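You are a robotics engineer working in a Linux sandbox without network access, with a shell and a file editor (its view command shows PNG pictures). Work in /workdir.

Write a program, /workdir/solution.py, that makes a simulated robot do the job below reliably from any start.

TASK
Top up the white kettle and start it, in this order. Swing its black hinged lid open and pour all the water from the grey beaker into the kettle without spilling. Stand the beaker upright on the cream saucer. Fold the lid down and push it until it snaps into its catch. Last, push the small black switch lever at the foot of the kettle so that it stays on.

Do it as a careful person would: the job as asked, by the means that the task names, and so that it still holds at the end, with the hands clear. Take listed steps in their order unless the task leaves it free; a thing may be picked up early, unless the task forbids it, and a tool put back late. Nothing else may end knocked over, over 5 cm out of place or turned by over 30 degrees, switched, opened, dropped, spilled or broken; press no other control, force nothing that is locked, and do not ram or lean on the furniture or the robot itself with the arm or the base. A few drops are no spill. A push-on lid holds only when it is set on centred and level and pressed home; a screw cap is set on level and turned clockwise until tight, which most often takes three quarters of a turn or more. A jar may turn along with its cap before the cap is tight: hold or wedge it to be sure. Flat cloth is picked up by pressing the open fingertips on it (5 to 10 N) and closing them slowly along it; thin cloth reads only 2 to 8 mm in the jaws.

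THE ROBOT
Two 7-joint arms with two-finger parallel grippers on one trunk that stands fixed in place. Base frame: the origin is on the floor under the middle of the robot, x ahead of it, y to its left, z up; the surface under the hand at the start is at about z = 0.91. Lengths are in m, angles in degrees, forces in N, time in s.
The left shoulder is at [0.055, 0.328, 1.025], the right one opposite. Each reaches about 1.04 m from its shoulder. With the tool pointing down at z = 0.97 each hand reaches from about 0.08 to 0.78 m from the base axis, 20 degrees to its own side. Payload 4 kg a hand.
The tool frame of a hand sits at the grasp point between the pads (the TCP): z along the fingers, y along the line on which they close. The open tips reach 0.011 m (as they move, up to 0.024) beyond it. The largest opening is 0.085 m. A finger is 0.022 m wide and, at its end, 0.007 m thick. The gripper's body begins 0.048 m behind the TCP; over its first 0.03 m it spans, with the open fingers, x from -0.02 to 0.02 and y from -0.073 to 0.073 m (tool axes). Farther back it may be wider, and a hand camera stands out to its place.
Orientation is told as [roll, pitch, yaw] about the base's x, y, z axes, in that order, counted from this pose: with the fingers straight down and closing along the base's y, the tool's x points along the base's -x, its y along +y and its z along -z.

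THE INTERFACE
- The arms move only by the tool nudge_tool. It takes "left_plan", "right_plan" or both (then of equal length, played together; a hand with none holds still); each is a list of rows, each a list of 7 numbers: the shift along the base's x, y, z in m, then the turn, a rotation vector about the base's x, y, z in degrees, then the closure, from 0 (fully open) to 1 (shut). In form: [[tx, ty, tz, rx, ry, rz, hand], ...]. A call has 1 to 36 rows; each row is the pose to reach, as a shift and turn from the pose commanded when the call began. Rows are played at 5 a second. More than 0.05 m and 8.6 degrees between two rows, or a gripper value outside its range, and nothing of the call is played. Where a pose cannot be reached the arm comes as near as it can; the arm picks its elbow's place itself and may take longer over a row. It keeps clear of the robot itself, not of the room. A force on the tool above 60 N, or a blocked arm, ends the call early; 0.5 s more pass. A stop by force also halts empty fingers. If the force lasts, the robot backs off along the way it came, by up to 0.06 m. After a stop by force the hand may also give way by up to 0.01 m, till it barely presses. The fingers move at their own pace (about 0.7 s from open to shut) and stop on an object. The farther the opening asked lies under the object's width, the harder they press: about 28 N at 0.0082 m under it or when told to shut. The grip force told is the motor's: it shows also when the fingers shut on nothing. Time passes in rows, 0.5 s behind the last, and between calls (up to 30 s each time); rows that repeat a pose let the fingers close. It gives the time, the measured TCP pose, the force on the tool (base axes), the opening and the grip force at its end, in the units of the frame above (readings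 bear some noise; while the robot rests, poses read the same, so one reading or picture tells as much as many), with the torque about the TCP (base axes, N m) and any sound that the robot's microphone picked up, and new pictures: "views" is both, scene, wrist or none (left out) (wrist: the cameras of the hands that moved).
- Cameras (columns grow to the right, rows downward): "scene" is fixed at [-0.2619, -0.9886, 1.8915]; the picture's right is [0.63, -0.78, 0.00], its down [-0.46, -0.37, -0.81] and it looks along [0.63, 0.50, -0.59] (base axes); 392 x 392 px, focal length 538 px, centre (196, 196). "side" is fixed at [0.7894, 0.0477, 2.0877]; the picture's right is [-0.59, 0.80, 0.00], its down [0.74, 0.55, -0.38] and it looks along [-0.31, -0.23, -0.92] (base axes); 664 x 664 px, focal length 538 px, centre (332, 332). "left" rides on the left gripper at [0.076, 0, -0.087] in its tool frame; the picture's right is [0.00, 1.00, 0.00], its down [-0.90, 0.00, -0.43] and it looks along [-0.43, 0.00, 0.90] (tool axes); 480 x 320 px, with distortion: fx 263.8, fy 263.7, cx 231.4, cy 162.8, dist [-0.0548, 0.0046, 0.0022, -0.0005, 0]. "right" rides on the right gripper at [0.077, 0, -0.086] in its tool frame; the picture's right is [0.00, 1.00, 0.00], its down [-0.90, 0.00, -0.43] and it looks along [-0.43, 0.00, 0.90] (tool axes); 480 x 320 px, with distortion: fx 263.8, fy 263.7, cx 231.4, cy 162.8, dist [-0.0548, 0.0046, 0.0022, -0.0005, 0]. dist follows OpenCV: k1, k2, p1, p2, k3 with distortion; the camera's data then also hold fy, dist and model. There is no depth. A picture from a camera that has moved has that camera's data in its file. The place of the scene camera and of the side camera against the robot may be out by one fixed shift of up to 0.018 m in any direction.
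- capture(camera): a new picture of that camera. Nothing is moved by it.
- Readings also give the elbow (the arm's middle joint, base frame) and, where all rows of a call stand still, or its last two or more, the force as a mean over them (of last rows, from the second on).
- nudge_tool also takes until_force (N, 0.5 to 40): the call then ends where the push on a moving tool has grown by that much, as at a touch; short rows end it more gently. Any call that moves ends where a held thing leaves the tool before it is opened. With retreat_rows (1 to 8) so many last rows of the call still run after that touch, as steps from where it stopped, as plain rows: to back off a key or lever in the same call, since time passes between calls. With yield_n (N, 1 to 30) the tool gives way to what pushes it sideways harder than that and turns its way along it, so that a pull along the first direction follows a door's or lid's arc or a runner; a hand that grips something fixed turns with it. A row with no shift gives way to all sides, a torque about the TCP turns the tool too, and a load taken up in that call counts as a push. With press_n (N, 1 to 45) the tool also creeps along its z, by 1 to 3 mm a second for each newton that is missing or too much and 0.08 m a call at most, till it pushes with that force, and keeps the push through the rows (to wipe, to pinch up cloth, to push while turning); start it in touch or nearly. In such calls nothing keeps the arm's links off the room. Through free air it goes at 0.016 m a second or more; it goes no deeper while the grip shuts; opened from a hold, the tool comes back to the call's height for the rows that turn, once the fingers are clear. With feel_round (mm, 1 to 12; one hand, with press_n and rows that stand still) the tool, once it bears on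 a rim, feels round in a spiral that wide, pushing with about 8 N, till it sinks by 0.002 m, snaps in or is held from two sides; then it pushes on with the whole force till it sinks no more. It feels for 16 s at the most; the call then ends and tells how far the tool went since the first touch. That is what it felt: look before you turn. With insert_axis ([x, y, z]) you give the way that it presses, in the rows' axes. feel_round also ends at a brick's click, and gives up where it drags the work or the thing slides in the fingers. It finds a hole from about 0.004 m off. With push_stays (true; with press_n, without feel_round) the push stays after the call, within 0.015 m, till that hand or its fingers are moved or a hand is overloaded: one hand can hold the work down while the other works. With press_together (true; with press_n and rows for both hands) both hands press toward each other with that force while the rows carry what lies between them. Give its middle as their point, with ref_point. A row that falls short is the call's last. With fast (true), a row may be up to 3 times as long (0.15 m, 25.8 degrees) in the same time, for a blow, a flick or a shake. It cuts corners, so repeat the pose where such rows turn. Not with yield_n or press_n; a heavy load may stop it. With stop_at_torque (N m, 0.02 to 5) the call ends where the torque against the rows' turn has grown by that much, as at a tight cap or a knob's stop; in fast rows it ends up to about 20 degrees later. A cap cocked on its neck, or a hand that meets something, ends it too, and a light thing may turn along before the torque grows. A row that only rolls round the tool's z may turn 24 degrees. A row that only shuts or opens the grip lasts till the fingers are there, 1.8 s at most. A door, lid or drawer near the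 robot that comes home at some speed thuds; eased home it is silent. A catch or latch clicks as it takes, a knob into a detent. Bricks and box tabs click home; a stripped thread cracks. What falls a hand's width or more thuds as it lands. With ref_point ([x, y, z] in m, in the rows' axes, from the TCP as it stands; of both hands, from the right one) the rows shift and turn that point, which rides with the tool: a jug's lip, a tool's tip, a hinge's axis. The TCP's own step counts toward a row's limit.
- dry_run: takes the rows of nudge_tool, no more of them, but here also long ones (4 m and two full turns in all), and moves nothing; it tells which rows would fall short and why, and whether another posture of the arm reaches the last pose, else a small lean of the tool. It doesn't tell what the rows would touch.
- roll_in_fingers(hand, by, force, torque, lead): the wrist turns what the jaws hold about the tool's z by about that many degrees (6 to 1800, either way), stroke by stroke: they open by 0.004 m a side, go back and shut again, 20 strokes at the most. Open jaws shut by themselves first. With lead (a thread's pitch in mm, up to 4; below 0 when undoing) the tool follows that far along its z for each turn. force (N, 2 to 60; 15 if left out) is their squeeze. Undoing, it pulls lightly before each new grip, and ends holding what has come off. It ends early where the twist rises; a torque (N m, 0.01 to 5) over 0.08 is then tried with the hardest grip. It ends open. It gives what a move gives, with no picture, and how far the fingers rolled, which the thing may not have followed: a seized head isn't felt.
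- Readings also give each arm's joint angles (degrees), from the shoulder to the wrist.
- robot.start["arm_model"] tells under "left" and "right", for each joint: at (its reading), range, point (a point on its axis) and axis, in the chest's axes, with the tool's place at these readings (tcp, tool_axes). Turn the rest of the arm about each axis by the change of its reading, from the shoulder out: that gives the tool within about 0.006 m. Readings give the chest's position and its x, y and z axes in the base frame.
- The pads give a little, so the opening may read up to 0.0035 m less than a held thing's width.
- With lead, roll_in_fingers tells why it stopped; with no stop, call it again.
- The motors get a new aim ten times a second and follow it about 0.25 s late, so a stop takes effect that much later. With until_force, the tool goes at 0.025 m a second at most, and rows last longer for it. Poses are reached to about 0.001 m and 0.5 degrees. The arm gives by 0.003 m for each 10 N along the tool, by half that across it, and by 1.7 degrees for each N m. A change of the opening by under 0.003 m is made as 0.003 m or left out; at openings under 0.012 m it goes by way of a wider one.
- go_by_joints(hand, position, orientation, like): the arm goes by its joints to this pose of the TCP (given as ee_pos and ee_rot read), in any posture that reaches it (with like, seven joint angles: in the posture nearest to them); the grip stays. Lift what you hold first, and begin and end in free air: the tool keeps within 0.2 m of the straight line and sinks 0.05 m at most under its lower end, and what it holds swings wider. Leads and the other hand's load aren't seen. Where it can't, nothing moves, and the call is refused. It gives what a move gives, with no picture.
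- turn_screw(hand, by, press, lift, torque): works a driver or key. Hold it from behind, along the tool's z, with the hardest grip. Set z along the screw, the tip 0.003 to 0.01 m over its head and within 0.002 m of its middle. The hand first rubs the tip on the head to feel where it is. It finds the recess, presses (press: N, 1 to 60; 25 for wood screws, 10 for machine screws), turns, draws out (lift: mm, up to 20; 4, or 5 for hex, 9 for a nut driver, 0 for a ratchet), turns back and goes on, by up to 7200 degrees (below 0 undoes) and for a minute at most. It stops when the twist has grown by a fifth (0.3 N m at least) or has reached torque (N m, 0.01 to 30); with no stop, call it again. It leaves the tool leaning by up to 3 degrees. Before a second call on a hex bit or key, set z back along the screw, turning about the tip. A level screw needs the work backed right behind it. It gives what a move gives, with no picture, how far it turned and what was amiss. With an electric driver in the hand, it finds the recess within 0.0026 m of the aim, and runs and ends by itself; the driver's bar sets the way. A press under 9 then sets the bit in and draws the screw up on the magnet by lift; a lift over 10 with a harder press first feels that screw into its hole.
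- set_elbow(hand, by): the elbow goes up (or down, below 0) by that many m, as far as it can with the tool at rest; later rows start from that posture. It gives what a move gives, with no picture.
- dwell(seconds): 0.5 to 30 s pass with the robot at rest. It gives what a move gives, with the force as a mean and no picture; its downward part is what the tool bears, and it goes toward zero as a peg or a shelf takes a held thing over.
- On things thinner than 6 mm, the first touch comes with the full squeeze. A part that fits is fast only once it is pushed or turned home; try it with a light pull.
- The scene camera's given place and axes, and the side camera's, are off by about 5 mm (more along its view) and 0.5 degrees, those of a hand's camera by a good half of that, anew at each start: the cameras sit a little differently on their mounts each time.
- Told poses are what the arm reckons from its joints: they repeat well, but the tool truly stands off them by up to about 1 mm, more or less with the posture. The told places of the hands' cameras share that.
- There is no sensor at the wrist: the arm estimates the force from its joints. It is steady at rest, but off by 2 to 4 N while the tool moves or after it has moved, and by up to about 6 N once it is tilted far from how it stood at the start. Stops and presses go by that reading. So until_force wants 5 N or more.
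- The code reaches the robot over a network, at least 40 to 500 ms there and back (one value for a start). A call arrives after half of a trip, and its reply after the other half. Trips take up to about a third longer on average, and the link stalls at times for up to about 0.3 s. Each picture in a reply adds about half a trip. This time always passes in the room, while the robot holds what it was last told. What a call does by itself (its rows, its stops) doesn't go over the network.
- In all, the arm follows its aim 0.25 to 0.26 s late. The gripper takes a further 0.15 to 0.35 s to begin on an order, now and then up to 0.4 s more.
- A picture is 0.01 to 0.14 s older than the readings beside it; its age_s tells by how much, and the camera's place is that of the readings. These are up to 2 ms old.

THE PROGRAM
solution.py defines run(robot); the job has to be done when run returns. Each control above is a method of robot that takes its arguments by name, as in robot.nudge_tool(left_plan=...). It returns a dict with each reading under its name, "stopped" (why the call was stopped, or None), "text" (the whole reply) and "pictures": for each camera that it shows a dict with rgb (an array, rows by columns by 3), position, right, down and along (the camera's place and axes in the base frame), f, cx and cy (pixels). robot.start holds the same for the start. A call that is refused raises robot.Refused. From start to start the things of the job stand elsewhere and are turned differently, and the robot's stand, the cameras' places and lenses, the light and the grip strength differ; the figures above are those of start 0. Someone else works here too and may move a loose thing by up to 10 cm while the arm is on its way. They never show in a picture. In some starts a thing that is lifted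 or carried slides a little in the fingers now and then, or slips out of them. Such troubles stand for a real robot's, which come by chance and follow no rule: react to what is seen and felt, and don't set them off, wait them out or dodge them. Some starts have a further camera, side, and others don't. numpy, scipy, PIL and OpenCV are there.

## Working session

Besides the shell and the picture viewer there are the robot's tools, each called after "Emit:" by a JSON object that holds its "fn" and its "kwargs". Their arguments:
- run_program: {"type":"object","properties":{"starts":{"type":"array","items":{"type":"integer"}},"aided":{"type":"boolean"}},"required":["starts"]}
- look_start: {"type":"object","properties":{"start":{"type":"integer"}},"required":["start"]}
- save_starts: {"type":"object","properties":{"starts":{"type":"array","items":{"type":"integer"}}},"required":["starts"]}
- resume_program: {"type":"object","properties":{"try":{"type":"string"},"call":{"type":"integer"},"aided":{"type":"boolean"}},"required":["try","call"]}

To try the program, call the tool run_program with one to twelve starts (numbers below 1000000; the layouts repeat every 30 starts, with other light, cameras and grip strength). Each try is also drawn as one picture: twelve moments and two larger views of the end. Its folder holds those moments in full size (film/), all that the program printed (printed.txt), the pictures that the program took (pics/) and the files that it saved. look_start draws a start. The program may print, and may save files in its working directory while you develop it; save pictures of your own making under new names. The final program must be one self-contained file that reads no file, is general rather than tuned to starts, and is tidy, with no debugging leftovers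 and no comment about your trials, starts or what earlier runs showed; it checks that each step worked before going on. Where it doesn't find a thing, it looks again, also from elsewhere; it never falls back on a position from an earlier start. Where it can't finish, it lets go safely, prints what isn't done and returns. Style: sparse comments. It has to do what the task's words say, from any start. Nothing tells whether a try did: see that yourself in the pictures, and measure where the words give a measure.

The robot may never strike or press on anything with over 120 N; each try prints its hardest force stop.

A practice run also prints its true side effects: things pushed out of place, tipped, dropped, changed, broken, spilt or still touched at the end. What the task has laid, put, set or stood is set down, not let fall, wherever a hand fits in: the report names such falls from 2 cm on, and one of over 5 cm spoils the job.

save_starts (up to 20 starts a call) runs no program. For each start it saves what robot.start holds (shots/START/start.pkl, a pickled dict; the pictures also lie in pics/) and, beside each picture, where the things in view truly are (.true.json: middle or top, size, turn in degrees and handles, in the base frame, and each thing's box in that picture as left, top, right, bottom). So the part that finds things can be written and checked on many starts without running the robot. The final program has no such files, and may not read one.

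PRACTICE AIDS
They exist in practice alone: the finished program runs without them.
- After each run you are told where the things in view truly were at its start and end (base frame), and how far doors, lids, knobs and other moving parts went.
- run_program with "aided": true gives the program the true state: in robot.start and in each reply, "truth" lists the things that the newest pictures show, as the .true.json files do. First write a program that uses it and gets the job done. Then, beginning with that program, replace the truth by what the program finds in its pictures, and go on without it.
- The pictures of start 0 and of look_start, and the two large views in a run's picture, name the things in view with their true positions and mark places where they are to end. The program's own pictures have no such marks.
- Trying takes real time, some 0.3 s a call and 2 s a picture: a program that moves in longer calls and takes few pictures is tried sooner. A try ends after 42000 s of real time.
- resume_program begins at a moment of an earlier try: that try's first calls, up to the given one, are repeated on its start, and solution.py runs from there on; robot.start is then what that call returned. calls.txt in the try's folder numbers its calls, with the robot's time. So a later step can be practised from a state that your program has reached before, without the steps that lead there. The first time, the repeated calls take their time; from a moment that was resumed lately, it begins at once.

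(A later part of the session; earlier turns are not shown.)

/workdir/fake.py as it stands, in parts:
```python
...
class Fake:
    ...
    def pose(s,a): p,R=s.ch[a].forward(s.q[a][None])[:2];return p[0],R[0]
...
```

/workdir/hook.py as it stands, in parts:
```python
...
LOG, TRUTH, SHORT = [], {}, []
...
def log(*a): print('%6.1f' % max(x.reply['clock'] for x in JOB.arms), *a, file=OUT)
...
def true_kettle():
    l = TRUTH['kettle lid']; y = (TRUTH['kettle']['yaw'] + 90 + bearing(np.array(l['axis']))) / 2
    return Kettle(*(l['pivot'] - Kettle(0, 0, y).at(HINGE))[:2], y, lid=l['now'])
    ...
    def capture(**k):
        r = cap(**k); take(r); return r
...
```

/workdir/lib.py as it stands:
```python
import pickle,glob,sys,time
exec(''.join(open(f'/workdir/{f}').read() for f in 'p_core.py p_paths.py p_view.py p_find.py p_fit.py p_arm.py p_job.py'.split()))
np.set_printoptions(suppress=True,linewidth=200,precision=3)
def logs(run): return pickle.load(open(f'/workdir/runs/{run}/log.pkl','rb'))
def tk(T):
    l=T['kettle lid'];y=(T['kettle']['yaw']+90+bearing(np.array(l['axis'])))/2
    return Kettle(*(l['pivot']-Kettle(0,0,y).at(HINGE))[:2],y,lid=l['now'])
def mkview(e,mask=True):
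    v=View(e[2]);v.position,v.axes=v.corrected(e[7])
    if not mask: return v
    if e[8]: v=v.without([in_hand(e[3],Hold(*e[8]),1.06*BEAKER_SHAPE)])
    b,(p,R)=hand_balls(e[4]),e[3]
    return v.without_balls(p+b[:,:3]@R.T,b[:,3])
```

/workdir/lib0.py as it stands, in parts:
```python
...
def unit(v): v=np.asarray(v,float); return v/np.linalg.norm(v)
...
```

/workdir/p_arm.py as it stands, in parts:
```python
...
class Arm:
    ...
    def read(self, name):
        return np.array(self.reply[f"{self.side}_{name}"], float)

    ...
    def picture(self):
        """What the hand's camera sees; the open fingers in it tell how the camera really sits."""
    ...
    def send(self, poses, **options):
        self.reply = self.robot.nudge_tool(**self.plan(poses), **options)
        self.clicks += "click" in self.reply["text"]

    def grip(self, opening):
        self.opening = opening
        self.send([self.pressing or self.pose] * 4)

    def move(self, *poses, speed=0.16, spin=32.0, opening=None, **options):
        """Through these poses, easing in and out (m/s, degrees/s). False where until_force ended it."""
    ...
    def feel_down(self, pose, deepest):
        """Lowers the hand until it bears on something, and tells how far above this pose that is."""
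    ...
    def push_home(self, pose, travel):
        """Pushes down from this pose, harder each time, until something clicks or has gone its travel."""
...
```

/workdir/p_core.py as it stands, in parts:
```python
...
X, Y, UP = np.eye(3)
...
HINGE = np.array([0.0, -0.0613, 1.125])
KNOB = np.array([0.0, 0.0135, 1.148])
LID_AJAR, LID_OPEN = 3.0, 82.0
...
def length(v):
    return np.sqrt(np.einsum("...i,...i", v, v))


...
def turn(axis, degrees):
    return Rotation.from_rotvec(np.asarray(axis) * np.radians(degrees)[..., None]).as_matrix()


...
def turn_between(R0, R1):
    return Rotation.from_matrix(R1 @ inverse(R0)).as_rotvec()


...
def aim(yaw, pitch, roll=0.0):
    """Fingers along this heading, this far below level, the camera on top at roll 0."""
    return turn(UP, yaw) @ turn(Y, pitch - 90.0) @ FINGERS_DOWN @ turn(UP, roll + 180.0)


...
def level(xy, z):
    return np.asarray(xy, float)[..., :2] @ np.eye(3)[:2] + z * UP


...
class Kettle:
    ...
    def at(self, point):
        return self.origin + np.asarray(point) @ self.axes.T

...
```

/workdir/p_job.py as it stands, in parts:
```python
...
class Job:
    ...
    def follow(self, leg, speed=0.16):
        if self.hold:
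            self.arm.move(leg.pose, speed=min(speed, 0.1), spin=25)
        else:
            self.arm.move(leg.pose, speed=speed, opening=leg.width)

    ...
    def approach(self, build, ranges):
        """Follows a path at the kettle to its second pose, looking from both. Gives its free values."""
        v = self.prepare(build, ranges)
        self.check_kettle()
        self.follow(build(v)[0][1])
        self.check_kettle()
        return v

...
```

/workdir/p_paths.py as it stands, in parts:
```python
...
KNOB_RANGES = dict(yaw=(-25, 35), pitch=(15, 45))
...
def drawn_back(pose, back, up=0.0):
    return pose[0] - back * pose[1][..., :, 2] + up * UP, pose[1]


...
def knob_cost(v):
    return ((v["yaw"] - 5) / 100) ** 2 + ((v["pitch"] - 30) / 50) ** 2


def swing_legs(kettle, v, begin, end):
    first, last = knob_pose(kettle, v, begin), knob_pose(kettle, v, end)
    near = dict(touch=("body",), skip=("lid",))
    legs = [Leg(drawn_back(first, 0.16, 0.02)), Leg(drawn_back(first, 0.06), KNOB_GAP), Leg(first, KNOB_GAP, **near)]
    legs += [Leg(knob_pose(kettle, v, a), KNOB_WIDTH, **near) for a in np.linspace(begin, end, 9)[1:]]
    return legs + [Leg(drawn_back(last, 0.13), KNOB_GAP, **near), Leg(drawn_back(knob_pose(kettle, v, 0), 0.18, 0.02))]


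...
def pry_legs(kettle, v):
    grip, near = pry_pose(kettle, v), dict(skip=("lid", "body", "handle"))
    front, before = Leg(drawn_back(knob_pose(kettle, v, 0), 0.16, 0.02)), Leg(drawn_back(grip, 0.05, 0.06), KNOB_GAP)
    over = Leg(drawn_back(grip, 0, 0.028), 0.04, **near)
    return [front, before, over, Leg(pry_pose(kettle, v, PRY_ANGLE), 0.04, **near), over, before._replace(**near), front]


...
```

```bash
cd /workdir; sed -n 80,120p runs/031_start77/out.txt | cut -c1-240; cat hook.py; cat mk.sh lp.py; ls runs/031_start77 runs/031_start77/pics | head -60
```

```text
 111.0   pic 15 open_lid
 113.5 a6 lid 0.3 tilt 1 hinge [ 0.2 -0.3  0.2] axis [1.    0.004 0.01 ] dp [-0.1 -1.4 -0.2] dR [-2.1  1.8 -0.3] F [-5.7  0.2 -3.2] T [-0.8   0.79 -0.7 ] w 0.0238
 113.5   pic 16 open_lid
 116.2 a9 lid 0.0 tilt 0 hinge [0.1 1.7 0.2] axis [1.    0.004 0.   ] dp [0.1 0.5 1.7] dR [-0.6  0.6  0.3] F [-0.7 -4.3  4.7] T [-1.54  1.05 -0.02] w 0.0238
 116.2   pic 17 open_lid
 118.6 a12 lid 0.0 tilt 0 hinge [0.1 1.7 0.2] axis [1.    0.004 0.   ] dp [-0.1  0.5  1.9] dR [-0.5 -0.   0.3] F [-0.6 -1.2  3.2] T [-0.61  0.49 -0.3 ] w 0.0211
 118.6   pic 18 open_lid
 121.0     send {} p [0.945 0.27  1.159] F [-2.9  1.  -0.3] w 0.0 stopped in row 5 (left hand): the held thing left the tool; the commanded pose is now the measured one
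 121.0 !! TROUBLE stopped in row 5 (left hand): the held thing left the tool; the commanded pose is now the measured one @ open_lid
 121.0 == back_off
 125.2 == locate_kettle
 125.2 == visit
 125.2     plan direct cost 0.06 worst 0.92 reach {'yaw': 19.0, 'pitch': 25.0, 'distance': 0.359} [ 47  90 116  48 -14  39 -81]
 128.2   pic 19 locate_kettle/visit/look
 128.2     kettle share 0.96 n 358 lid -0.1 err [-0.  -0.9 -0.1 -0.8 -0.1] tilt 0
 128.2     kettle share 0.96 n 358 lid -0.1 err [-0.  -0.9 -0.1 -0.8 -0.1] tilt 0
 128.2     kettle share 0.94 n 358 lid 0.3 err [-0.1 -0.8  0.  -1.   0.3] tilt 0
 128.2     survey beaker [-0.3 -1.6] z 1.0050 tilt 0.0 saucer None bottle [ 0.048 -0.212]
 128.2     plan direct cost 0.42 worst 0.79 reach {'pry': 41.0, 'yaw': 17.0, 'pitch': 30.0} [ 63  41  72  79 -11  26 -31]
 128.2     plan repost cost 0.44 worst 0.79 reach {'pry': 41.0, 'yaw': 23.0, 'pitch': 27.0} [ 49  43  68  54 -14  45 -30]
 136.9   pic 20 open_lid/approach/check_kettle/look
 136.9     kettle share 0.97 n 306 lid -0.1 err [-0.5 -0.8 -0.2 -0.4 -0.1] tilt 0
 140.0   pic 21 open_lid/approach/check_kettle/look
 140.0     kettle share 0.91 n 34 lid 0.8 err [-1.9 -2.6  0.4 -0.2  0.8] tilt 0
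 143.7 above lid -0.0 tilt 0 hinge [0.7 0.8 0.4] axis [1.    0.006 0.   ] dp [ 0.2 -0.7  0.5] dR [-0.1  0.  -0.2] F [-0.6  0.9 -1.9] T [-0.06 -0.05 -0.22] w 0.0402
 146.9     send {'until_force': 7} p [0.95  0.275 1.146] F [-2.7  1.2 -0.8] w 0.0402 stopped in row 12 (left hand): the force on the tool changed by as much as was asked; the commanded pose now lies on the row's line, as far along as t
 146.9     touch at -1.3 mm
 146.9 touch lid -0.0 tilt 0 hinge [0.7 0.8 0.4] axis [1.    0.006 0.   ] dp [-0.8  0.3 -1.3] dR [-0.4 -0.1 -0.1] F [-2.7  1.2 -0.8] T [-0.02  0.05 -0.6 ] w 0.0402
 149.2 grip lid -0.0 tilt 0 hinge [0.7 0.8 0.4] axis [1.    0.006 0.   ] dp [-0.5 -1.  -0.9] dR [ 0.4 -0.2 -0.2] F [-3.5 -0.4  0. ] T [ 0.1   0.02 -1.08] w 0.0238
 150.8 a0 lid -0.0 tilt 0 hinge [0.7 0.8 0.4] axis [1.    0.006 0.   ] dp [-0.4 -0.9  2.5] dR [ 0.2  0.  -0.1] F [-3.  -1.6  2.1] T [ 0.16  0.03 -0.61] w 0.0238
 150.8   pic 22 open_lid
 152.9 a2 lid 0.0 tilt 0 hinge [0.7 0.8 0.4] axis [1.    0.006 0.   ] dp [ 0.1 -0.2  0.8] dR [-1.1  0.9  0.3] F [-2.2  0.5  1.7] T [-0.5   0.69 -1.03] w 0.0238
 152.9   pic 23 open_lid
 155.2 a4 lid 0.1 tilt 0 hinge [0.7 0.8 0.4] axis [1.    0.016 0.   ] dp [-0.3 -0.1 -0.3] dR [-2.1  1.4  0.5] F [-2.8 -0.  -0.4] T [-0.69  0.54 -0.51] w 0.0238
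 155.2   pic 24 open_lid
 157.6 a6 lid 0.3 tilt 0 hinge [0.7 0.8 0.4] axis [1.    0.016 0.   ] dp [ 0.2 -0.3 -0.2] dR [-2.2  1.6  0.2] F [-2.7  1.1 -3.5] T [ 0.06  0.14 -0.69] w 0.0238
 157.6   pic 25 open_lid
 160.3 a9 lid 0.0 tilt 0 hinge [0.7 1.8 0.4] axis [1.    0.006 0.   ] dp [0.3 0.2 1.2] dR [-0.9  0.7  0.4] F [ 0.4 -0.9  6.3] T [-0.8   0.43 -0.28] w 0.0238
 160.3   pic 26 open_lid
 162.8 a12 lid 0.0 tilt 0 hinge [0.7 1.8 0.4] axis [ 1.    -0.004  0.   ] dp [0.5 0.7 1.7] dR [-0.9  0.3  0.5] F [-2.6 -2.7  2. ] T [-0.58  0.26 -0.11] w 0.0215
 162.8   pic 27 open_lid


# ================= DEV HOOK (not part of the final program)
import pickle, time, traceback
np.set_printoptions(suppress=True, linewidth=220, precision=3)
LOG, TRUTH, SHORT = [], {}, []
OUT = open('out.txt', 'w', buffering=1)
JOB = None
STD = ('clock', 'left_', 'right_', 'chest', 'right joints', 'left joints')
def log(*a): print('%6.1f' % max(x.reply['clock'] for x in JOB.arms), *a, file=OUT)
def note(*a): log('!!', *a); SHORT.append(' '.join(map(str, a))[:110])
def true_kettle():
    l = TRUTH['kettle lid']; y = (TRUTH['kettle']['yaw'] + 90 + bearing(np.array(l['axis']))) / 2
    return Kettle(*(l['pivot'] - Kettle(0, 0, y).at(HINGE))[:2], y, lid=l['now'])
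LAST = {}
def take(r):
    for t in r.get('truth', []):
        if t['centre'][2] < 1.4: TRUTH[t['name']] = t
    for n in ('kettle', 'saucer', 'ceramic beaker'):
        if n in TRUTH:
            p = np.array(TRUTH[n]['centre'])
            if n in LAST and length(p - LAST[n]) > 0.004 and not (n == 'ceramic beaker' and (JOB.hold or LAST.get('held'))):
                (note if length(p - LAST[n]) > 0.012 else log)('TRUE MOVE', n, ((p - LAST[n]) * 1000).round())
            LAST[n] = p
    if any(t['name'] == 'ceramic beaker' for t in r.get('truth', [])): LAST['held'] = bool(JOB.hold)
def wrap(cls, name, before=None, after=None):
    f = getattr(cls, name)
    def g(self, *a, **k):
        if before: before(self, *a, **k)
        r = f(self, *a, **k)
        if after: after(self, r, *a, **k)
        return r
    setattr(cls, name, g)
def caller(): return '/'.join(f.name for f in traceback.extract_stack() if f.name not in ('g', 'caller', '<lambda>', 'run', 'attempt', 'pic_after', '<module>') and f.name in {**Job.__dict__})
def pic_after(a, view):
    LOG.append((caller(), a.side, view.picture, a.pose, a.width, dict(TRUTH), a.joints, np.median(a.mounts, 0) if a.mounts else np.zeros(6), JOB.hold and tuple(JOB.hold)))
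    log('  pic', len(LOG) - 1, LOG[-1][0])
wrap(Arm, 'picture', after=pic_after)
def send_after(a, r, rows, **o):
    x = ' | '.join(l for l in a.reply['text'].split('\n') if not l.startswith(STD))
    if x or o: log('    send', o, 'p', a.pose[0], 'F', a.read('contact_force'), 'w', a.width, x[:150])
    if 'out of reach' in x: note('reach', x[-110:])
wrap(Arm, 'send', after=send_after)
def repost_after(a, r, pose, q):
    d = np.degrees(np.abs(a.joints - q).max()); (note if d > 40 else log)('    repost off by %.0f' % d, 'miss %.3f' % length(a.pose[0] - pose[0]), a.reply['stopped'] or '')
wrap(Arm, 'repost', after=repost_after)
wrap(Arm, 'feel_down', after=lambda a, r, *x: log('    touch at %.1f mm' % (r * 1000)))
wrap(Arm, 'push_home', after=lambda a, r, pose, t: log('    pushed to %.1f mm' % ((a.pose[0] - pose[0])[2] * 1000)))
wrap(Search, 'best', after=lambda s, pl, *a, **k: log('    plan', 'repost' if k.get('repost') else 'direct', 'cost %.2f worst %.2f' % (pl.cost, pl.worst), pl.why, {n: round(float(v), 3 if abs(v) < 1 else 0) for n, v in pl.values.items()}, np.degrees(pl.joints).round().astype(int)))
_fk = fit_kettle
def fit_kettle(view, guess, lid_only=False):
    f = _fk(view, guess, lid_only); s = ''
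    if lid_only:
        if f.share > 0.25: log('    lid only %.2f n %d at %.0f' % (f.share, f.count, f.values[4]))
        return f
    if 'kettle lid' in TRUTH and 'kettle' in TRUTH:
        k = true_kettle(); s = 'err', ((f.values - [*k.origin[:2], k.yaw, 0, k.lid]) * [1000, 1000, 1, 1000, 1]).round(1), 'tilt', TRUTH['kettle']['tilt']
    if f.share > 0.78 or 'measure_kettle' not in [x.name for x in traceback.extract_stack()]: log('    kettle share %.2f n %d lid %.1f' % (f.share, f.count, f.values[4]), *s)
    return f
_fh = fit_hold
def fit_hold(view, pose, hold):
    f = _fh(view, pose, hold); s = ''
    if 'ceramic beaker' in TRUTH:
        B = TRUTH['ceramic beaker']; s = 'err', ((in_hand(pose, f.values, -BEAKER_HEIGHT / 2 * UP) - B['centre']) * 1000).round(1), 'true tilt', B['tilt']
    log('    hold share %.2f' % f.share, 'rim', (f.values.rim * 1000).round(1), 'tilt %.1f' % np.degrees(np.arccos((pose[1] @ f.values.axes)[2, 2])), *s); return f
_wl = water_line
def water_line(*a):
    r = _wl(*a); log('    water line %.2f' % r); return r if POUR else 0
_su = saucer_is_under
def saucer_is_under(*a):
    r = _su(*a); (log if r else note)('saucer under', r); return r
def survey_after(j, r, view):
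    e = lambda p, n: None if p is None else (level(p - TRUTH[n]['centre'], 0)[:2] * 1000).round(1) if n in TRUTH else p
    log('    survey beaker', j.beaker and e(j.beaker.rim, 'ceramic beaker'), j.beaker and 'z %.4f tilt %.1f' % (j.beaker.rim[2], np.degrees(np.arccos(min(j.beaker.axis[2], 1)))), 'saucer', e(j.saucer, 'saucer'), 'bottle', None if j.bottle is None else ((j.bottle - j.kettle.origin) @ j.kettle.axes)[:2])
wrap(Job, 'survey', after=survey_after)
for _n in ('locate_kettle', 'pry_lid', 'swing_lid', 'shut_lid', 'fetch_beaker', 'tip_beaker', 'pour', 'set_down', 'stand_beaker', 'switch_on', 'back_off', 'visit'):
    wrap(Job, _n, before=lambda j, *a, _n=_n, **k: log('==', _n))
def _bo(j, *a, **k):
    import sys
    if not isinstance(sys.exc_info()[1], Trouble): note('EXC', repr(sys.exc_info()[1])); log(traceback.format_exc())
wrap(Job, 'back_off', before=_bo)
def _ti(self, *a):
    Exception.__init__(self, *a); note('TROUBLE', *a, '@', caller())
Trouble.__init__ = _ti
def _init(j, r, robot):
    global JOB
    JOB = j; take(robot.start)
wrap(Job, '__init__', after=_init)
def dry_tip(j, v):
    ok = j.arm.reaches([pour_pose(j.kettle, v, j.hold, x) for x in np.linspace(0, FULL_TILT, 12)])
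    (log if ok else note)('dry pour:', ok)
if not POUR: Job.tip_beaker = dry_tip
_run = run
def run(robot):
    t0 = time.time(); cap = robot.capture
    def capture(**k):
        r = cap(**k); take(r); return r
    robot.capture = capture
    try: _run(robot)
    finally:
        pickle.dump(LOG, open('log.pkl', 'wb'))
        print('clock', max(x.reply['clock'] for x in JOB.arms), 'real %.0f' % (time.time() - t0), *SHORT[:24], sep=' | ')
#!/bin/bash
# mk.sh final | dev0 (no pour) | dev1 (pour)
cd /workdir
cat p_core.py p_paths.py p_view.py p_find.py p_fit.py p_arm.py p_job.py > solution.py
if [ "$1" != final ]; then echo "POUR = ${1:3:1}" >> solution.py; cat hook.py $2 >> solution.py; fi
python3 -m py_compile solution.py && wc -l solution.py
"""python3 lp.py run idx... : tile logged pictures to v/lp.png"""
import sys,pickle,numpy as np,cv2
L=pickle.load(open(f'runs/{sys.argv[1]}/log.pkl','rb'))
ims=[]
for i in map(int,sys.argv[2:]):
    im=np.ascontiguousarray(np.asarray(L[i][2]['rgb'],np.uint8)[...,::-1]);cv2.putText(im,str(i),(5,20),0,.7,(0,0,255),2);ims.append(im)
while len(ims)%3: ims.append(ims[0]*0)
cv2.imwrite('v/lp.png',np.vstack([np.hstack(ims[i:i+3]) for i in range(0,len(ims),3)]))
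runs/031_start77:
calls.txt
film
film.png
log.pkl
out.txt
pics
printed.txt
solution.py

runs/031_start77/pics:
000_left.json
000_left.png
000_right.json
000_right.png
000_scene.json
000_scene.png
000_side.json
000_side.png
001_side.json
001_side.png
002_scene.json
002_scene.png
006_left.json
006_left.png
011_left.json
011_left.png
016_left.json
016_left.png
019_left.json
019_left.png
022_side.json
022_side.png
025_side.json
025_side.png
027_side.json
027_side.png
029_side.json
029_side.png
030_left.json
030_left.png
033_side.json
033_side.png
034_left.json
034_left.png
036_side.json
036_side.png
037_left.json
037_left.png
039_side.json
039_side.png
041_left.json
041_left.png
043_side.json
043_side.png
044_left.json
044_left.png
046_side.json
046_side.png
048_left.json
```

```bash
cd /workdir; python3 lp.py 031_start77 3 4 6 7 8 9 && python3 -c "
import cv2;im=cv2.imread('v/lp.png');print(im.shape)"
```

```text
(640, 1440, 3)
```

View /workdir/v/lp.png

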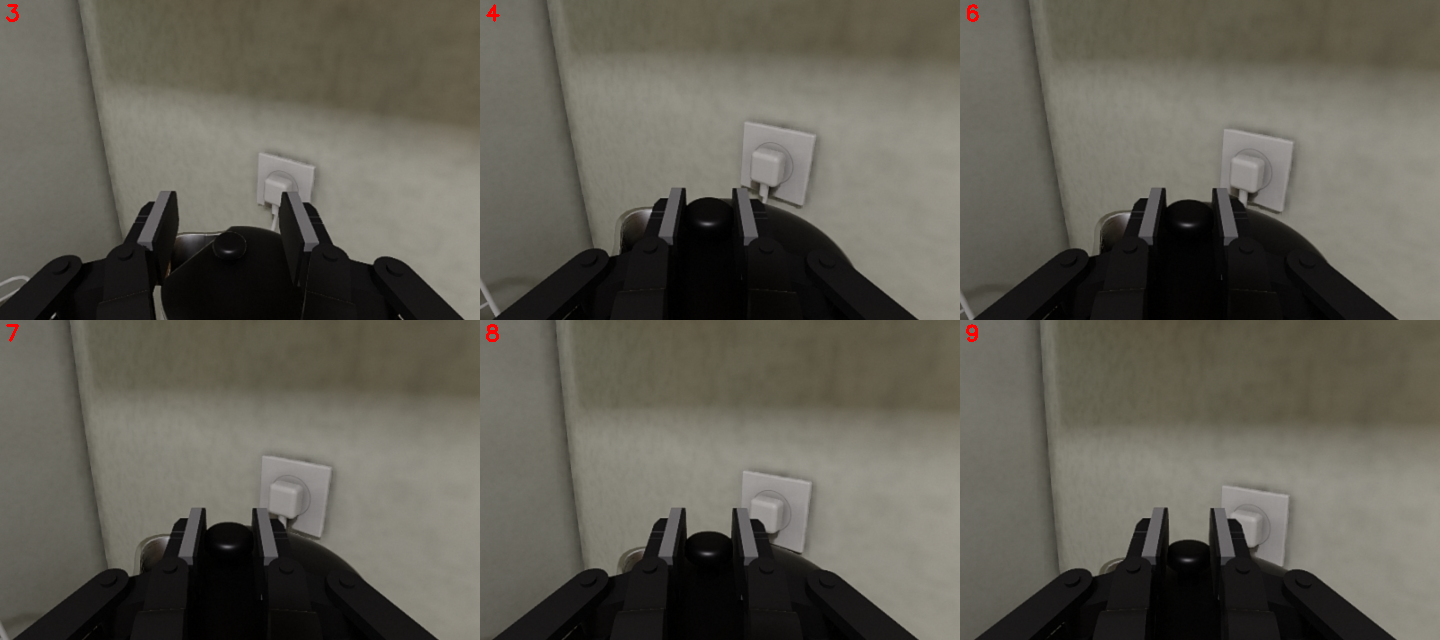

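```bash
cd /workdir; cat > expB.py <<'EOF'


class End(BaseException): pass
def state(j, tag, pose):
    a = j.arm; r = j.robot.capture(camera='scene' if 'side' not in j.robot.start['pictures'] else 'side'); K, l = TRUTH['kettle'], TRUTH['kettle lid']; R = j.kettle.axes
    log(tag, 'lid %.1f' % l['now'], 'tilt', K['tilt'], 'hinge', ((np.array(l['pivot']) - j.kettle.at(HINGE)) @ R * 1000).round(1),
        'dp', ((a.pose[0] - pose[0]) @ R * 1000).round(1), 'dR', (np.degrees(turn_between(pose[1], a.pose[1])) @ R).round(1),
        'F', (a.read('contact_force') @ R).round(1), 'T', (a.read('ft_torque') @ R).round(2), 'w %.4f' % a.width)
def ppose(kettle, yaw, roll, depth, pitch, angle=0.0, up=0.0, side=0.025):
    R = aim(kettle.yaw + yaw, pitch, roll)
    p = kettle.at(KNOB) - R @ [0, 0, depth] + up * UP
    right = 1 if (R @ Y) @ kettle.axes[:, 1] < 0 else -1
    palm = p + R @ [-0.02, right * side, -0.05]
    axis = unit(np.cross(level(kettle.at(KNOB) - palm, 0), UP))
    S = turn(axis, angle)
    return palm + S @ (p - palm), S @ R
VARIANTS = [(10, 0.011, -2), (18, 0.011, -2), (5, 0.011, -2), (0, 0.011, -2), (10, 0.016, -2), (-10, 0.011, -2)]
def pry(j):
    def build(v):
        legs = pry_legs(j.kettle, v) + swing_legs(j.kettle, v, LID_AJAR, LID_OPEN)
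        return legs, knob_cost(v) + ((v["pry"] - 65) / 40) ** 2
    v = j.approach(build, dict(pry=(35, 70), **KNOB_RANGES))
    arm, kettle, legs = j.arm, j.kettle, pry_legs(j.kettle, v)
    j.follow(legs[2])
    R = aim(kettle.yaw + v['pry'], 0, 10); log('roll +10: tool y', R @ Y @ kettle.axes)
    for roll, depth, pitch in VARIANTS:
        log('#### variant', roll, depth, pitch)
        P = lambda *a, **k: ppose(kettle, v['pry'], roll, depth, pitch, *a, **k)
        arm.move(P(0, 0.028), speed=0.05, opening=0.04)
        arm.move(P(0, 0.016), speed=0.05)
        height = arm.feel_down(P(0, 0.002), 0.011) + 0.002; state(j, 'touch %.1f' % (height * 1000), P())
        arm.grip(0)
        for a in (0, 2, 4, 6, 8, 10):
            p = P(a, height - 0.001)
            arm.move(p, speed=0.02, spin=6); arm.pressing = p; state(j, 'a%d' % a, p)
            if a == 0: arm.picture()
            if TRUTH['kettle lid']['now'] > 2.0: break
        arm.move(P(2, height + 0.003), speed=0.02, spin=10)
        arm.grip(0.04); arm.move(P(0, 0.032), speed=0.05)
        state(j, 'after', P(0, 0.032))
        if TRUTH['kettle lid']['now'] > 1.0:
            arm.grip(0)
            top = ppose(kettle, v['pry'], 0, 0.011, 8, 0, 0.0145)
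            arm.move(drawn_back(top, 0, 0.015), speed=0.05); arm.push_home(top, 0.012); arm.move(drawn_back(top, 0, 0.015), speed=0.05)
            state(j, 'shut', top)
    raise End
Job.pry_lid = pry
_run2 = run
def run(robot):
    with contextlib.suppress(End): _run2(robot)
EOF
./mk.sh dev0 expB.py; python3 - <<'EOF'
import sys; sys.path.insert(0,'/workdir')
from lib import *
R=aim(38,0,10); print('x',R@X,'y',R@Y,'z',R@UP)
EOF
```

```text
1644 solution.py
x [ 0.107 -0.137  0.985] y [ 0.606 -0.776 -0.174] z [ 0.788  0.616 -0.   ]
```

Emit:
{"fn": "run_program", "kwargs": {"starts": [77], "aided": true}}

```text
start 77: the program ran to its end; ended at 241 s after 153 calls; force stops 0; side effects: none; picture: runs/032_start77/film.png
truly, at the start (base frame, m): kettle lid middle [0.96, 0.265, 1.125], turned to -0.0 degrees (shut 0.0, open 82.0); ceramic beaker middle [0.776, 0.032, 0.958], turned -161.0 degrees; kettle middle [0.96, 0.237, 1.024], turned -90.0 degrees; saucer middle [0.635, 0.232, 0.92], turned -110.0 degrees; kettle switch middle [0.863, 0.213, 0.948], turned to 0.0 degrees (shut 0.0, open 14.0); linen napkin middle [0.25, 0.625, 0.88], its own corners [[0.39, 0.485, 0.88], [0.39, 0.765, 0.88], [0.11, 0.765, 0.88], [0.11, 0.485, 0.88]], 100% lying open; iron heat dial middle [0.635, 0.625, 0.958], turned to 0.0 degrees (shut 0.0, open 270.0); ironing board middle [0.27, 0.625, 0.439], turned 180.0 degrees
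truly, at the end (base frame, m): kettle lid middle [0.966, 0.269, 1.128], turned to -0.0 degrees (shut 0.0, open 82.0); ceramic beaker middle [0.776, 0.032, 0.958], turned -161.0 degrees; kettle middle [0.967, 0.245, 1.026], turned -95.0 degrees; saucer middle [0.635, 0.232, 0.92], turned -110.0 degrees; kettle switch middle [0.871, 0.232, 0.946], turned to 0.0 degrees (shut 0.0, open 14.0); kettle plug middle [1.138, 0.33, 1.1], turned -90.0 degrees; lid middle [1.02, 0.05, 1.12], turned -90.0 degrees; kettle base middle [0.96, 0.268, 0.921], turned -90.0 degrees; kettle cord middle [1.101, 0.313, 0.961]; tea box middle [0.974, 0.244, 1.473], turned -90.0 degrees; water bottle middle [1.02, 0.05, 1.016], turned -90.0 degrees; tea box middle [0.974, 0.102, 1.473], turned -93.0 degrees; tea box middle [0.974, -0.04, 1.473], turned -91.0 degrees
truly, parts that move: kettle lid turns from 0 (shut) to 82 (open) degrees: -0 at the start, -0 to 4.5 on the way, -0 at the end; kettle switch turns from 0 (shut) to 14 (open) degrees: 0 at the start, 0 to 0 on the way, 0 at the end; iron heat dial turns from 0 (shut) to 270 (open) degrees: 0 at the start, 0 to 0 on the way, 0 at the end; top drawer slides from 0 (shut) to 475 (open) mm: 0 at the start, 0 to 0 on the way, 0 at the end
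clock | 240.4 | real 535 | TROUBLE no clear path (reach) @ open_lid/approach/prepare
```

```bash
cd /workdir; grep -v "send\|pic \|plan \|share" runs/032_start77/out.txt | cut -c1-200
```

```text
   0.0 == locate_kettle
   0.0 == visit
  11.2     repost off by 3 miss 0.000 
  12.7     survey beaker None None saucer None bottle [ 0.05  -0.214]
  12.7 !! TROUBLE no clear path (reach) @ open_lid/approach/prepare
  12.7 == back_off
  28.1 == locate_kettle
  28.1 == visit
  30.3     survey beaker [-0.2 -1.4] z 1.0049 tilt 0.0 saucer None bottle [ 0.048 -0.211]
  45.0     repost off by 4 miss 0.000 
  54.3 roll +10: tool y [ 0.59  -0.789 -0.174]
  54.3 #### variant 10 0.011 -2
  61.0     touch at 0.8 mm
  61.0 touch 2.8 lid -0.0 tilt 0 hinge [ 0.6 -0.   0.1] dp [-0.3  0.1  2.8] dR [-0.5 -0.2  0.1] F [-3.3  0.2 -0.4] T [-0.03  0.01 -0.65] w 0.0406
  64.7 a0 lid -0.0 tilt 0 hinge [0.6 1.  0.1] dp [ 0.4 -1.2  0.7] dR [-0.1  0.3 -0.1] F [ 0.4 -2.7  1.1] T [-0.06  0.13 -0.63] w 0.0230
  66.8 a2 lid 0.1 tilt 0 hinge [0.6 1.  0.1] dp [ 0.5 -0.2 -1. ] dR [-1.5  0.5  0.4] F [-0.5 -3.   0. ] T [-1.11  0.27 -0.18] w 0.0230
  68.8 a4 lid 0.1 tilt 0 hinge [0.6 1.  0.1] dp [ 0.2 -0.2 -1.7] dR [-1.9  1.   0.3] F [-3.3 -2.5 -1.1] T [-1.05  0.49 -0.37] w 0.0230
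  71.1 a6 lid 0.2 tilt 0 hinge [-0.4 -0.   0.1] dp [-0.1 -0.3 -2. ] dR [-1.8  1.4  0.2] F [-4.1 -3.  -1.4] T [-1.02  0.79 -0.38] w 0.0230
  73.3 a8 lid 0.1 tilt 0 hinge [-0.4  1.   0.1] dp [-0.3 -0.1 -2. ] dR [-1.8  1.1  0.1] F [-1.8 -2.6 -2.1] T [-1.01  0.68 -0.17] w 0.0230
  75.6 a10 lid 0.1 tilt 0 hinge [-0.4  2.   0.1] dp [-0.3  0.3 -1.8] dR [-1.7  1.2  0.3] F [-3.1 -2.4 -2.4] T [-1.08  0.83 -0.34] w 0.0226
  82.3 after lid -0.0 tilt 0 hinge [-0.4  3.   0.1] dp [ 1.2  1.7 -2.4] dR [0.2 0.7 0.2] F [-3.1  1.2 -3.1] T [ 0.09 -0.12 -0.48] w 0.0406
  82.3 #### variant 18 0.011 -2
  92.2     touch at 6.9 mm
  92.2 touch 8.9 lid -0.0 tilt 0 hinge [-0.4  3.   0.1] dp [-0.3  0.2  8.9] dR [-0.5 -0.   0. ] F [-3.3  2.2 -1.5] T [-0.05 -0.07 -0.62] w 0.0406
  95.9 a0 lid -0.0 tilt 0 hinge [-0.4  3.   0.1] dp [ 0.3 -0.8  0.9] dR [ 0.1  0.2 -0.2] F [ 0.1  2.  -1. ] T [ 0.1   0.08 -0.96] w 0.0222
  97.9 a2 lid 0.1 tilt 0 hinge [-0.4  4.   0.1] dp [ 0.2  1.  -1.2] dR [-1.1  0.4  0.3] F [-2.   1.1 -1.7] T [-0.43  0.2  -0.77] w 0.0222
 100.0 a4 lid 0.2 tilt 1 hinge [-0.4  2.   0.1] dp [ 0.1 -1.  -1.7] dR [-1.8  0.6  0.2] F [-5.3 -0.6 -6. ] T [-0.88  0.19 -0.71] w 0.0222
 102.2 a6 lid 4.5 tilt 0 hinge [-0.4  5.   0.1] dp [0.5 0.3 0.3] dR [-0.1  0.4 -0. ] F [-0.9  1.3 -3.2] T [-0.05  0.07 -0.71] w 0.0226
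 108.4 after lid 2.9 tilt 0 hinge [-0.4  5.   0.1] dp [0.2 1.5 1.6] dR [ 0.1 -0.1 -0. ] F [-3.5  0.4 -2.7] T [-0.01 -0.08 -0.44] w 0.0406
 117.7     pushed to 0.7 mm
 119.4 shut lid -0.0 tilt 0 hinge [-0.4  5.   0.1] dp [ 0.5 -1.1 14.1] dR [-0.6  0.7  0.5] F [-3.5  0.6 -3.2] T [ 0.03 -0.36 -0.4 ] w 0.0000
 119.4 #### variant 5 0.011 -2
 126.4     touch at -1.7 mm
 126.4 touch 0.3 lid -0.0 tilt 0 hinge [-0.4  5.   0.1] dp [-0.1 -0.4  0.3] dR [-0.4  0.1  0.3] F [-0.8  2.  -1.5] T [-0.04 -0.04 -0.3 ] w 0.0402
 130.1 a0 lid -0.0 tilt 0 hinge [0.6 4.  0.1] dp [-0.5  2.5  1.2] dR [-0.1  0.1  0.4] F [-4.7  5.  -0.3] T [ 0.03 -0.01 -0.53] w 0.0238
 132.2 a2 lid 0.0 tilt 1 hinge [0.6 1.  0.1] dp [0.6 0.3 0.3] dR [-0.6  0.8 -0.4] F [-4.9  2.4 -1.2] T [-0.18  0.4  -0.45] w 0.0238
 134.2 a4 lid 0.1 tilt 2 hinge [-0.4 -3.   0.1] dp [ 0.3 -3.4  0.1] dR [-1.1  1.5 -0.5] F [-5.2  1.6 -0.4] T [-0.63  0.58 -0.69] w 0.0238
 136.4 a6 lid 0.2 tilt 3 hinge [-1.4 -6.   0.1] dp [-0.  -7.1 -0.1] dR [-1.7  1.8 -0.9] F [-4.9 -1.1 -1.7] T [-1.11  0.77 -0.45] w 0.0238
 138.7 a8 lid 0.2 tilt 3 hinge [-0.4 -6.   0.1] dp [ 0.5 -7.2 -0.4] dR [-1.6  1.7 -0.8] F [-5.6 -1.4 -1.7] T [-1.15  0.73 -0.54] w 0.0238
 141.0 a10 lid 0.2 tilt 4 hinge [-1.4 -7.   0.1] dp [ 0.4 -7.  -0.8] dR [-2.1  1.7 -0.9] F [-5.5 -0.6 -1.5] T [-1.24  0.83 -0.55] w 0.0238
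 146.7 after lid -0.0 tilt 0 hinge [ 1.6 -2.   0.1] dp [0.3 0.2 0.2] dR [-0.4 -0.   0. ] F [-3.5  1.5 -3.2] T [ 0.13 -0.06 -0.69] w 0.0406
 146.7 #### variant 0 0.011 -2
 157.7     touch at -3.1 mm
 157.7 touch -1.1 lid -0.0 tilt 0 hinge [ 1.6 -2.   0.1] dp [-0.2  0.4 -1.1] dR [ 0.1  0.2 -0.1] F [-2.8  0.4 -1.3] T [-0.07 -0.04 -0.4 ] w 0.0406
 161.4 a0 lid -0.0 tilt 0 hinge [-0.4  1.   0.1] dp [-0.6  0.1  0.8] dR [ 0.1  0.1 -0.2] F [-3.2 -2.3  0.4] T [-0.15  0.12 -0.57] w 0.0238
 164.2 a2 lid 0.1 tilt 0 hinge [-0.4  1.   0.1] dp [-0.5  1.2 -0.7] dR [-1.2  1.2 -0.1] F [-4.1  0.4 -3.9] T [-0.48  0.62 -0.46] w 0.0238
 166.3 a4 lid 0.2 tilt 1 hinge [-0.4 -1.   0.1] dp [-0.7 -0.3 -1.1] dR [-1.5  1.5 -0.2] F [-6.8 -0.3 -4.8] T [-0.83  0.68 -0.74] w 0.0238
 168.6 a6 lid 0.1 tilt 3 hinge [-0.4 -0.   0.1] dp [-0.1 -0.1 -0.7] dR [-1.6  1.4 -0.2] F [-4.   0.7 -5.6] T [-0.7   0.55 -0.65] w 0.0238
 171.0 a8 lid 0.0 tilt 3 hinge [-1.4  1.   1.1] dp [-0.3  1.8  0.1] dR [-1.   0.9 -0.1] F [-5.3  0.9 -8.2] T [-0.33 -0.04 -0.7 ] w 0.0238
 173.2 a10 lid 0.2 tilt 3 hinge [-2.4  1.   1.1] dp [-0.1  1.8 -0. ] dR [-1.1  1.   0.1] F [-4.   2.4 -7.8] T [-0.1   0.11 -0.68] w 0.0238
 180.7 TRUE MOVE kettle [-4. -2. -2.]
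 180.7 after lid -0.0 tilt 0 hinge [-2.4  3.   0.1] dp [ 0.6 -0.2 -0.1] dR [ 0.1 -0.3  0.1] F [-3.   1.3 -1.4] T [-0.07 -0.05 -0.49] w 0.0406
 180.7 #### variant 10 0.016 -2
 187.6     touch at 0.6 mm
 187.6 touch 2.6 lid -0.0 tilt 0 hinge [-2.4  3.   0.1] dp [0.1 0.  2.6] dR [-0.4 -0.2  0.1] F [-4.   1.2 -1.4] T [-0.09 -0.06 -0.69] w 0.0406
 191.3 a0 lid 0.0 tilt 0 hinge [-2.4  3.   0.1] dp [ 0.1 -0.1  0.8] dR [ 0.1  0.1 -0.1] F [-1.   2.6 -1. ] T [-0.32 -0.18 -0.6 ] w 0.0230
 194.1 a2 lid 0.1 tilt 0 hinge [-3.4  1.   0.1] dp [-0.7 -0.7 -0.5] dR [-1.1  0.4 -0.2] F [-2.8  0.7 -3.7] T [-0.7   0.16 -0.62] w 0.0238
 196.3 TRUE MOVE kettle [-1.  4.  0.]
 196.3 a4 lid 4.2 tilt 0 hinge [-3.4  6.   0.1] dp [-0.1  2.5  1.4] dR [ 0.5  0.3 -0.1] F [-5.1  1.9 -4.6] T [ 0.16  0.11 -0.73] w 0.0238
 201.8 after lid 2.9 tilt 0 hinge [-3.4  5.   0.1] dp [ 0.6 -0.7 -0.4] dR [ 0.2 -0.   0.2] F [-3.1 -0.  -2. ] T [-0.18 -0.03 -0.36] w 0.0406
 211.1     pushed to 1.3 mm
 213.5 shut lid -0.0 tilt 0 hinge [-3.4  5.   0.1] dp [ 0.9 -1.6 12.7] dR [-0.1  0.3 -0.1] F [-2.9  1.8 -0.7] T [-0.15 -0.03 -0.58] w 0.0000
 213.5 #### variant -10 0.011 -2
 220.7     touch at -0.6 mm
 220.7 touch 1.4 lid -0.0 tilt 0 hinge [-3.4  5.   0.1] dp [-0.3  0.1  1.4] dR [ 0.1 -0.1 -0. ] F [-3.6  1.7 -1.1] T [-0.06  0.06 -0.49] w 0.0402
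 224.2 a0 lid 0.0 tilt 0 hinge [-2.4  4.   0.1] dp [0.4 1.2 0.6] dR [ 0.1 -0.2  0.4] F [-4.   4.5 -2.3] T [-0.09 -0.01 -0.59] w 0.0230
 226.2 a2 lid 0.1 tilt 1 hinge [-2.4 -0.   0.1] dp [ 0.6 -2.1 -0.2] dR [-0.7  0.6  0.1] F [-2.8  3.8 -2.8] T [-0.2   0.11 -0.77] w 0.0230
 228.3 a4 lid 0.1 tilt 1 hinge [-3.4 -1.   0.1] dp [ 0.  -3.6 -1.3] dR [-0.8  1.2 -0.2] F [-4.8  1.3 -6.7] T [-0.31  0.46 -0.78] w 0.0230
 230.3 a6 lid 0.1 tilt 3 hinge [-3.4 -2.   1.1] dp [ 0.4 -3.  -2. ] dR [-0.6  1.   0. ] F [-4.2 -1.3 -9.4] T [-0.21  0.68 -0.25] w 0.0230
 232.4 a8 lid 0.1 tilt 4 hinge [-4.4 -2.   1.1] dp [ 0.2 -3.1 -1.9] dR [-0.6  0.8 -0.1] F [-3.9  0.3 -9.7] T [-0.39  0.5  -0.53] w 0.0238
 234.5 a10 lid 0.1 tilt 6 hinge [-3.4 -2.   1.1] dp [ 0.4 -3.3 -2.4] dR [-0.6  0.8 -0.3] F [ -4.5   0.6 -11.6] T [-0.16  0.3  -0.63] w 0.0238
 240.4 TRUE MOVE kettle [ 2.  3. -2.]
 240.4 after lid -0.0 tilt 3 hinge [1.6 6.  1.1] dp [0.4 0.4 0. ] dR [-0.1 -0.   0.1] F [-4.5 -0.6 -1.2] T [-0.03  0.14 -0.48] w 0.0402
```

```bash
cd /workdir; python3 - <<'EOF'
s=open('expB.py').read()
a=s.index('VARIANTS ='); b=s.index('Job.pry_lid = pry')
s=s[:a]+'''VARIANTS = [(10, 0.016, -2), (14, 0.016, -2), (14, 0.016, 1), (18, 0.016, 2), (10, 0.019, -2), (10, 0.016, -5), (5, 0.017, -2), (14, 0.018, -1), (0, 0.018, -2)]
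def pry(j):
    def build(v):
        legs = pry_legs(j.kettle, v) + swing_legs(j.kettle, v, LID_AJAR, LID_OPEN)
        return legs, knob_cost(v) + ((v["pry"] - 65) / 40) ** 2
    v = j.approach(build, dict(pry=(35, 70), **KNOB_RANGES))
    arm, kettle, legs = j.arm, j.kettle, pry_legs(j.kettle, v)
    j.follow(legs[2]); log('#### yaw', v['pry'])
    for roll, depth, pitch in VARIANTS:
        j.kettle = kettle = true_kettle()
        P = lambda *a, **k: ppose(kettle, v['pry'], roll, depth, pitch, *a, **k)
        arm.move(P(0, 0.028), speed=0.05, opening=0.034)
        arm.move(P(0, 0.016), speed=0.05)
        height = arm.feel_down(P(0, 0.003), 0.013) + 0.003
        arm.grip(0); seq = []; w = arm.width
        for a in np.arange(1, 11):
            p = P(a, height - 0.001)
            arm.send([p, p]); arm.pressing = p
            d = np.degrees(turn_between(p[1], arm.pose[1])) @ kettle.axes
            seq.append('%.1f,%.1f(%.0f)' % (-d[0], d[1], arm.read('contact_force')[2]))
            if a > 2 and length(d[:2]) < 0.6 or arm.reply['stopped']: break
        arm.move(P(2, height + 0.003), speed=0.02, spin=10)
        arm.grip(0.034); arm.move(P(0, 0.032), speed=0.05)
        state(j, 'after', P(0, 0.032))
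        log('####', roll, depth, pitch, 'touch %.1f w %.4f' % (height * 1000, w), 'OPEN' if TRUTH['kettle lid']['now'] > 1.0 else 'stuck', 'tilt', TRUTH['kettle']['tilt'], *seq)
        if TRUTH['kettle lid']['now'] > 1.0:
            arm.grip(0)
            top = ppose(true_kettle(), v['pry'], 0, 0.011, 8, 0, 0.0145)
            arm.move(drawn_back(top, 0, 0.015), speed=0.05); arm.push_home(top, 0.012); arm.move(drawn_back(top, 0, 0.015), speed=0.05)
            state(j, 'shut', top)
    raise End
'''+s[b:]
open('expB.py','w').write(s)
EOF
./mk.sh dev0 expB.py; grep -n "dome\|DOME\|LID_\|PROFILE" p_fit.py p_view.py p_find.py | head -20
```

```text
1645 solution.py
p_fit.py:55:KETTLE_SHAPES, LID_PARTS = kettle_shapes(), (2, 3)
p_fit.py:59:    return [kettle.on_lid(s, kettle.lid) if i in LID_PARTS else kettle.at(s) for i, s in enumerate(KETTLE_SHAPES)]
p_fit.py:90:        keep &= view.in_sight(view.project(points), normals) & (np.isin(owner, LID_PARTS) | (not lid_only))
p_fit.py:95:    lid = LID_AJAR / 2 if guess.lid < 8 else guess.lid
```

Emit:
{"fn": "run_program", "kwargs": {"starts": [77], "aided": true}}

```text
start 77: the program ran to its end; ended at 114 s after 27 calls; force stops 0; side effects: none; picture: runs/033_start77/film.png
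truly, at the start (base frame, m): kettle lid middle [0.96, 0.265, 1.125], turned to -0.0 degrees (shut 0.0, open 82.0); ceramic beaker middle [0.776, 0.032, 0.958], turned -161.0 degrees; kettle middle [0.96, 0.237, 1.024], turned -90.0 degrees; saucer middle [0.635, 0.232, 0.92], turned -110.0 degrees; kettle switch middle [0.863, 0.213, 0.948], turned to 0.0 degrees (shut 0.0, open 14.0); linen napkin middle [0.25, 0.625, 0.88], its own corners [[0.39, 0.485, 0.88], [0.39, 0.765, 0.88], [0.11, 0.765, 0.88], [0.11, 0.485, 0.88]], 100% lying open; iron heat dial middle [0.635, 0.625, 0.958], turned to 0.0 degrees (shut 0.0, open 270.0); ironing board middle [0.27, 0.625, 0.439], turned 180.0 degrees
truly, at the end (base frame, m): kettle lid middle [0.96, 0.265, 1.125], turned to -0.0 degrees (shut 0.0, open 82.0); ceramic beaker middle [0.776, 0.032, 0.958], turned -161.0 degrees; kettle middle [0.96, 0.237, 1.024], turned -90.0 degrees; saucer middle [0.635, 0.232, 0.92], turned -110.0 degrees; kettle switch middle [0.863, 0.213, 0.948], turned to 0.0 degrees (shut 0.0, open 14.0); tea box middle [0.974, 0.244, 1.473], turned -90.0 degrees; tea box middle [0.974, 0.102, 1.473], turned -93.0 degrees; tea box middle [0.974, -0.04, 1.473], turned -91.0 degrees; lid middle [1.02, 0.05, 1.12], turned -90.0 degrees
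truly, parts that move: kettle lid turns from 0 (shut) to 82 (open) degrees: -0 at the start, -0 to -0 on the way, -0 at the end; kettle switch turns from 0 (shut) to 14 (open) degrees: 0 at the start, 0 to 0 on the way, 0 at the end; iron heat dial turns from 0 (shut) to 270 (open) degrees: 0 at the start, 0 to 0 on the way, 0 at the end
Stopped: no clear path (reach). Not done: open the lid, pour the water, stand the beaker on the saucer, shut the lid, switch the kettle on.
clock | 114.1 | real 204 | TROUBLE no clear path (reach) @ open_lid/approach/prepare | TROUBLE no clear path (reach) @ open_lid/approach/prepare | TROUBLE no clear path (reach) @ open_lid/approach/prepare | TROUBLE no clear path (reach) @ open_lid/approach/prepare | TROUBLE no clear path (reach) @ open_lid/approach/prepare | TROUBLE no clear path (reach) @ open_lid/approach/prepare
```

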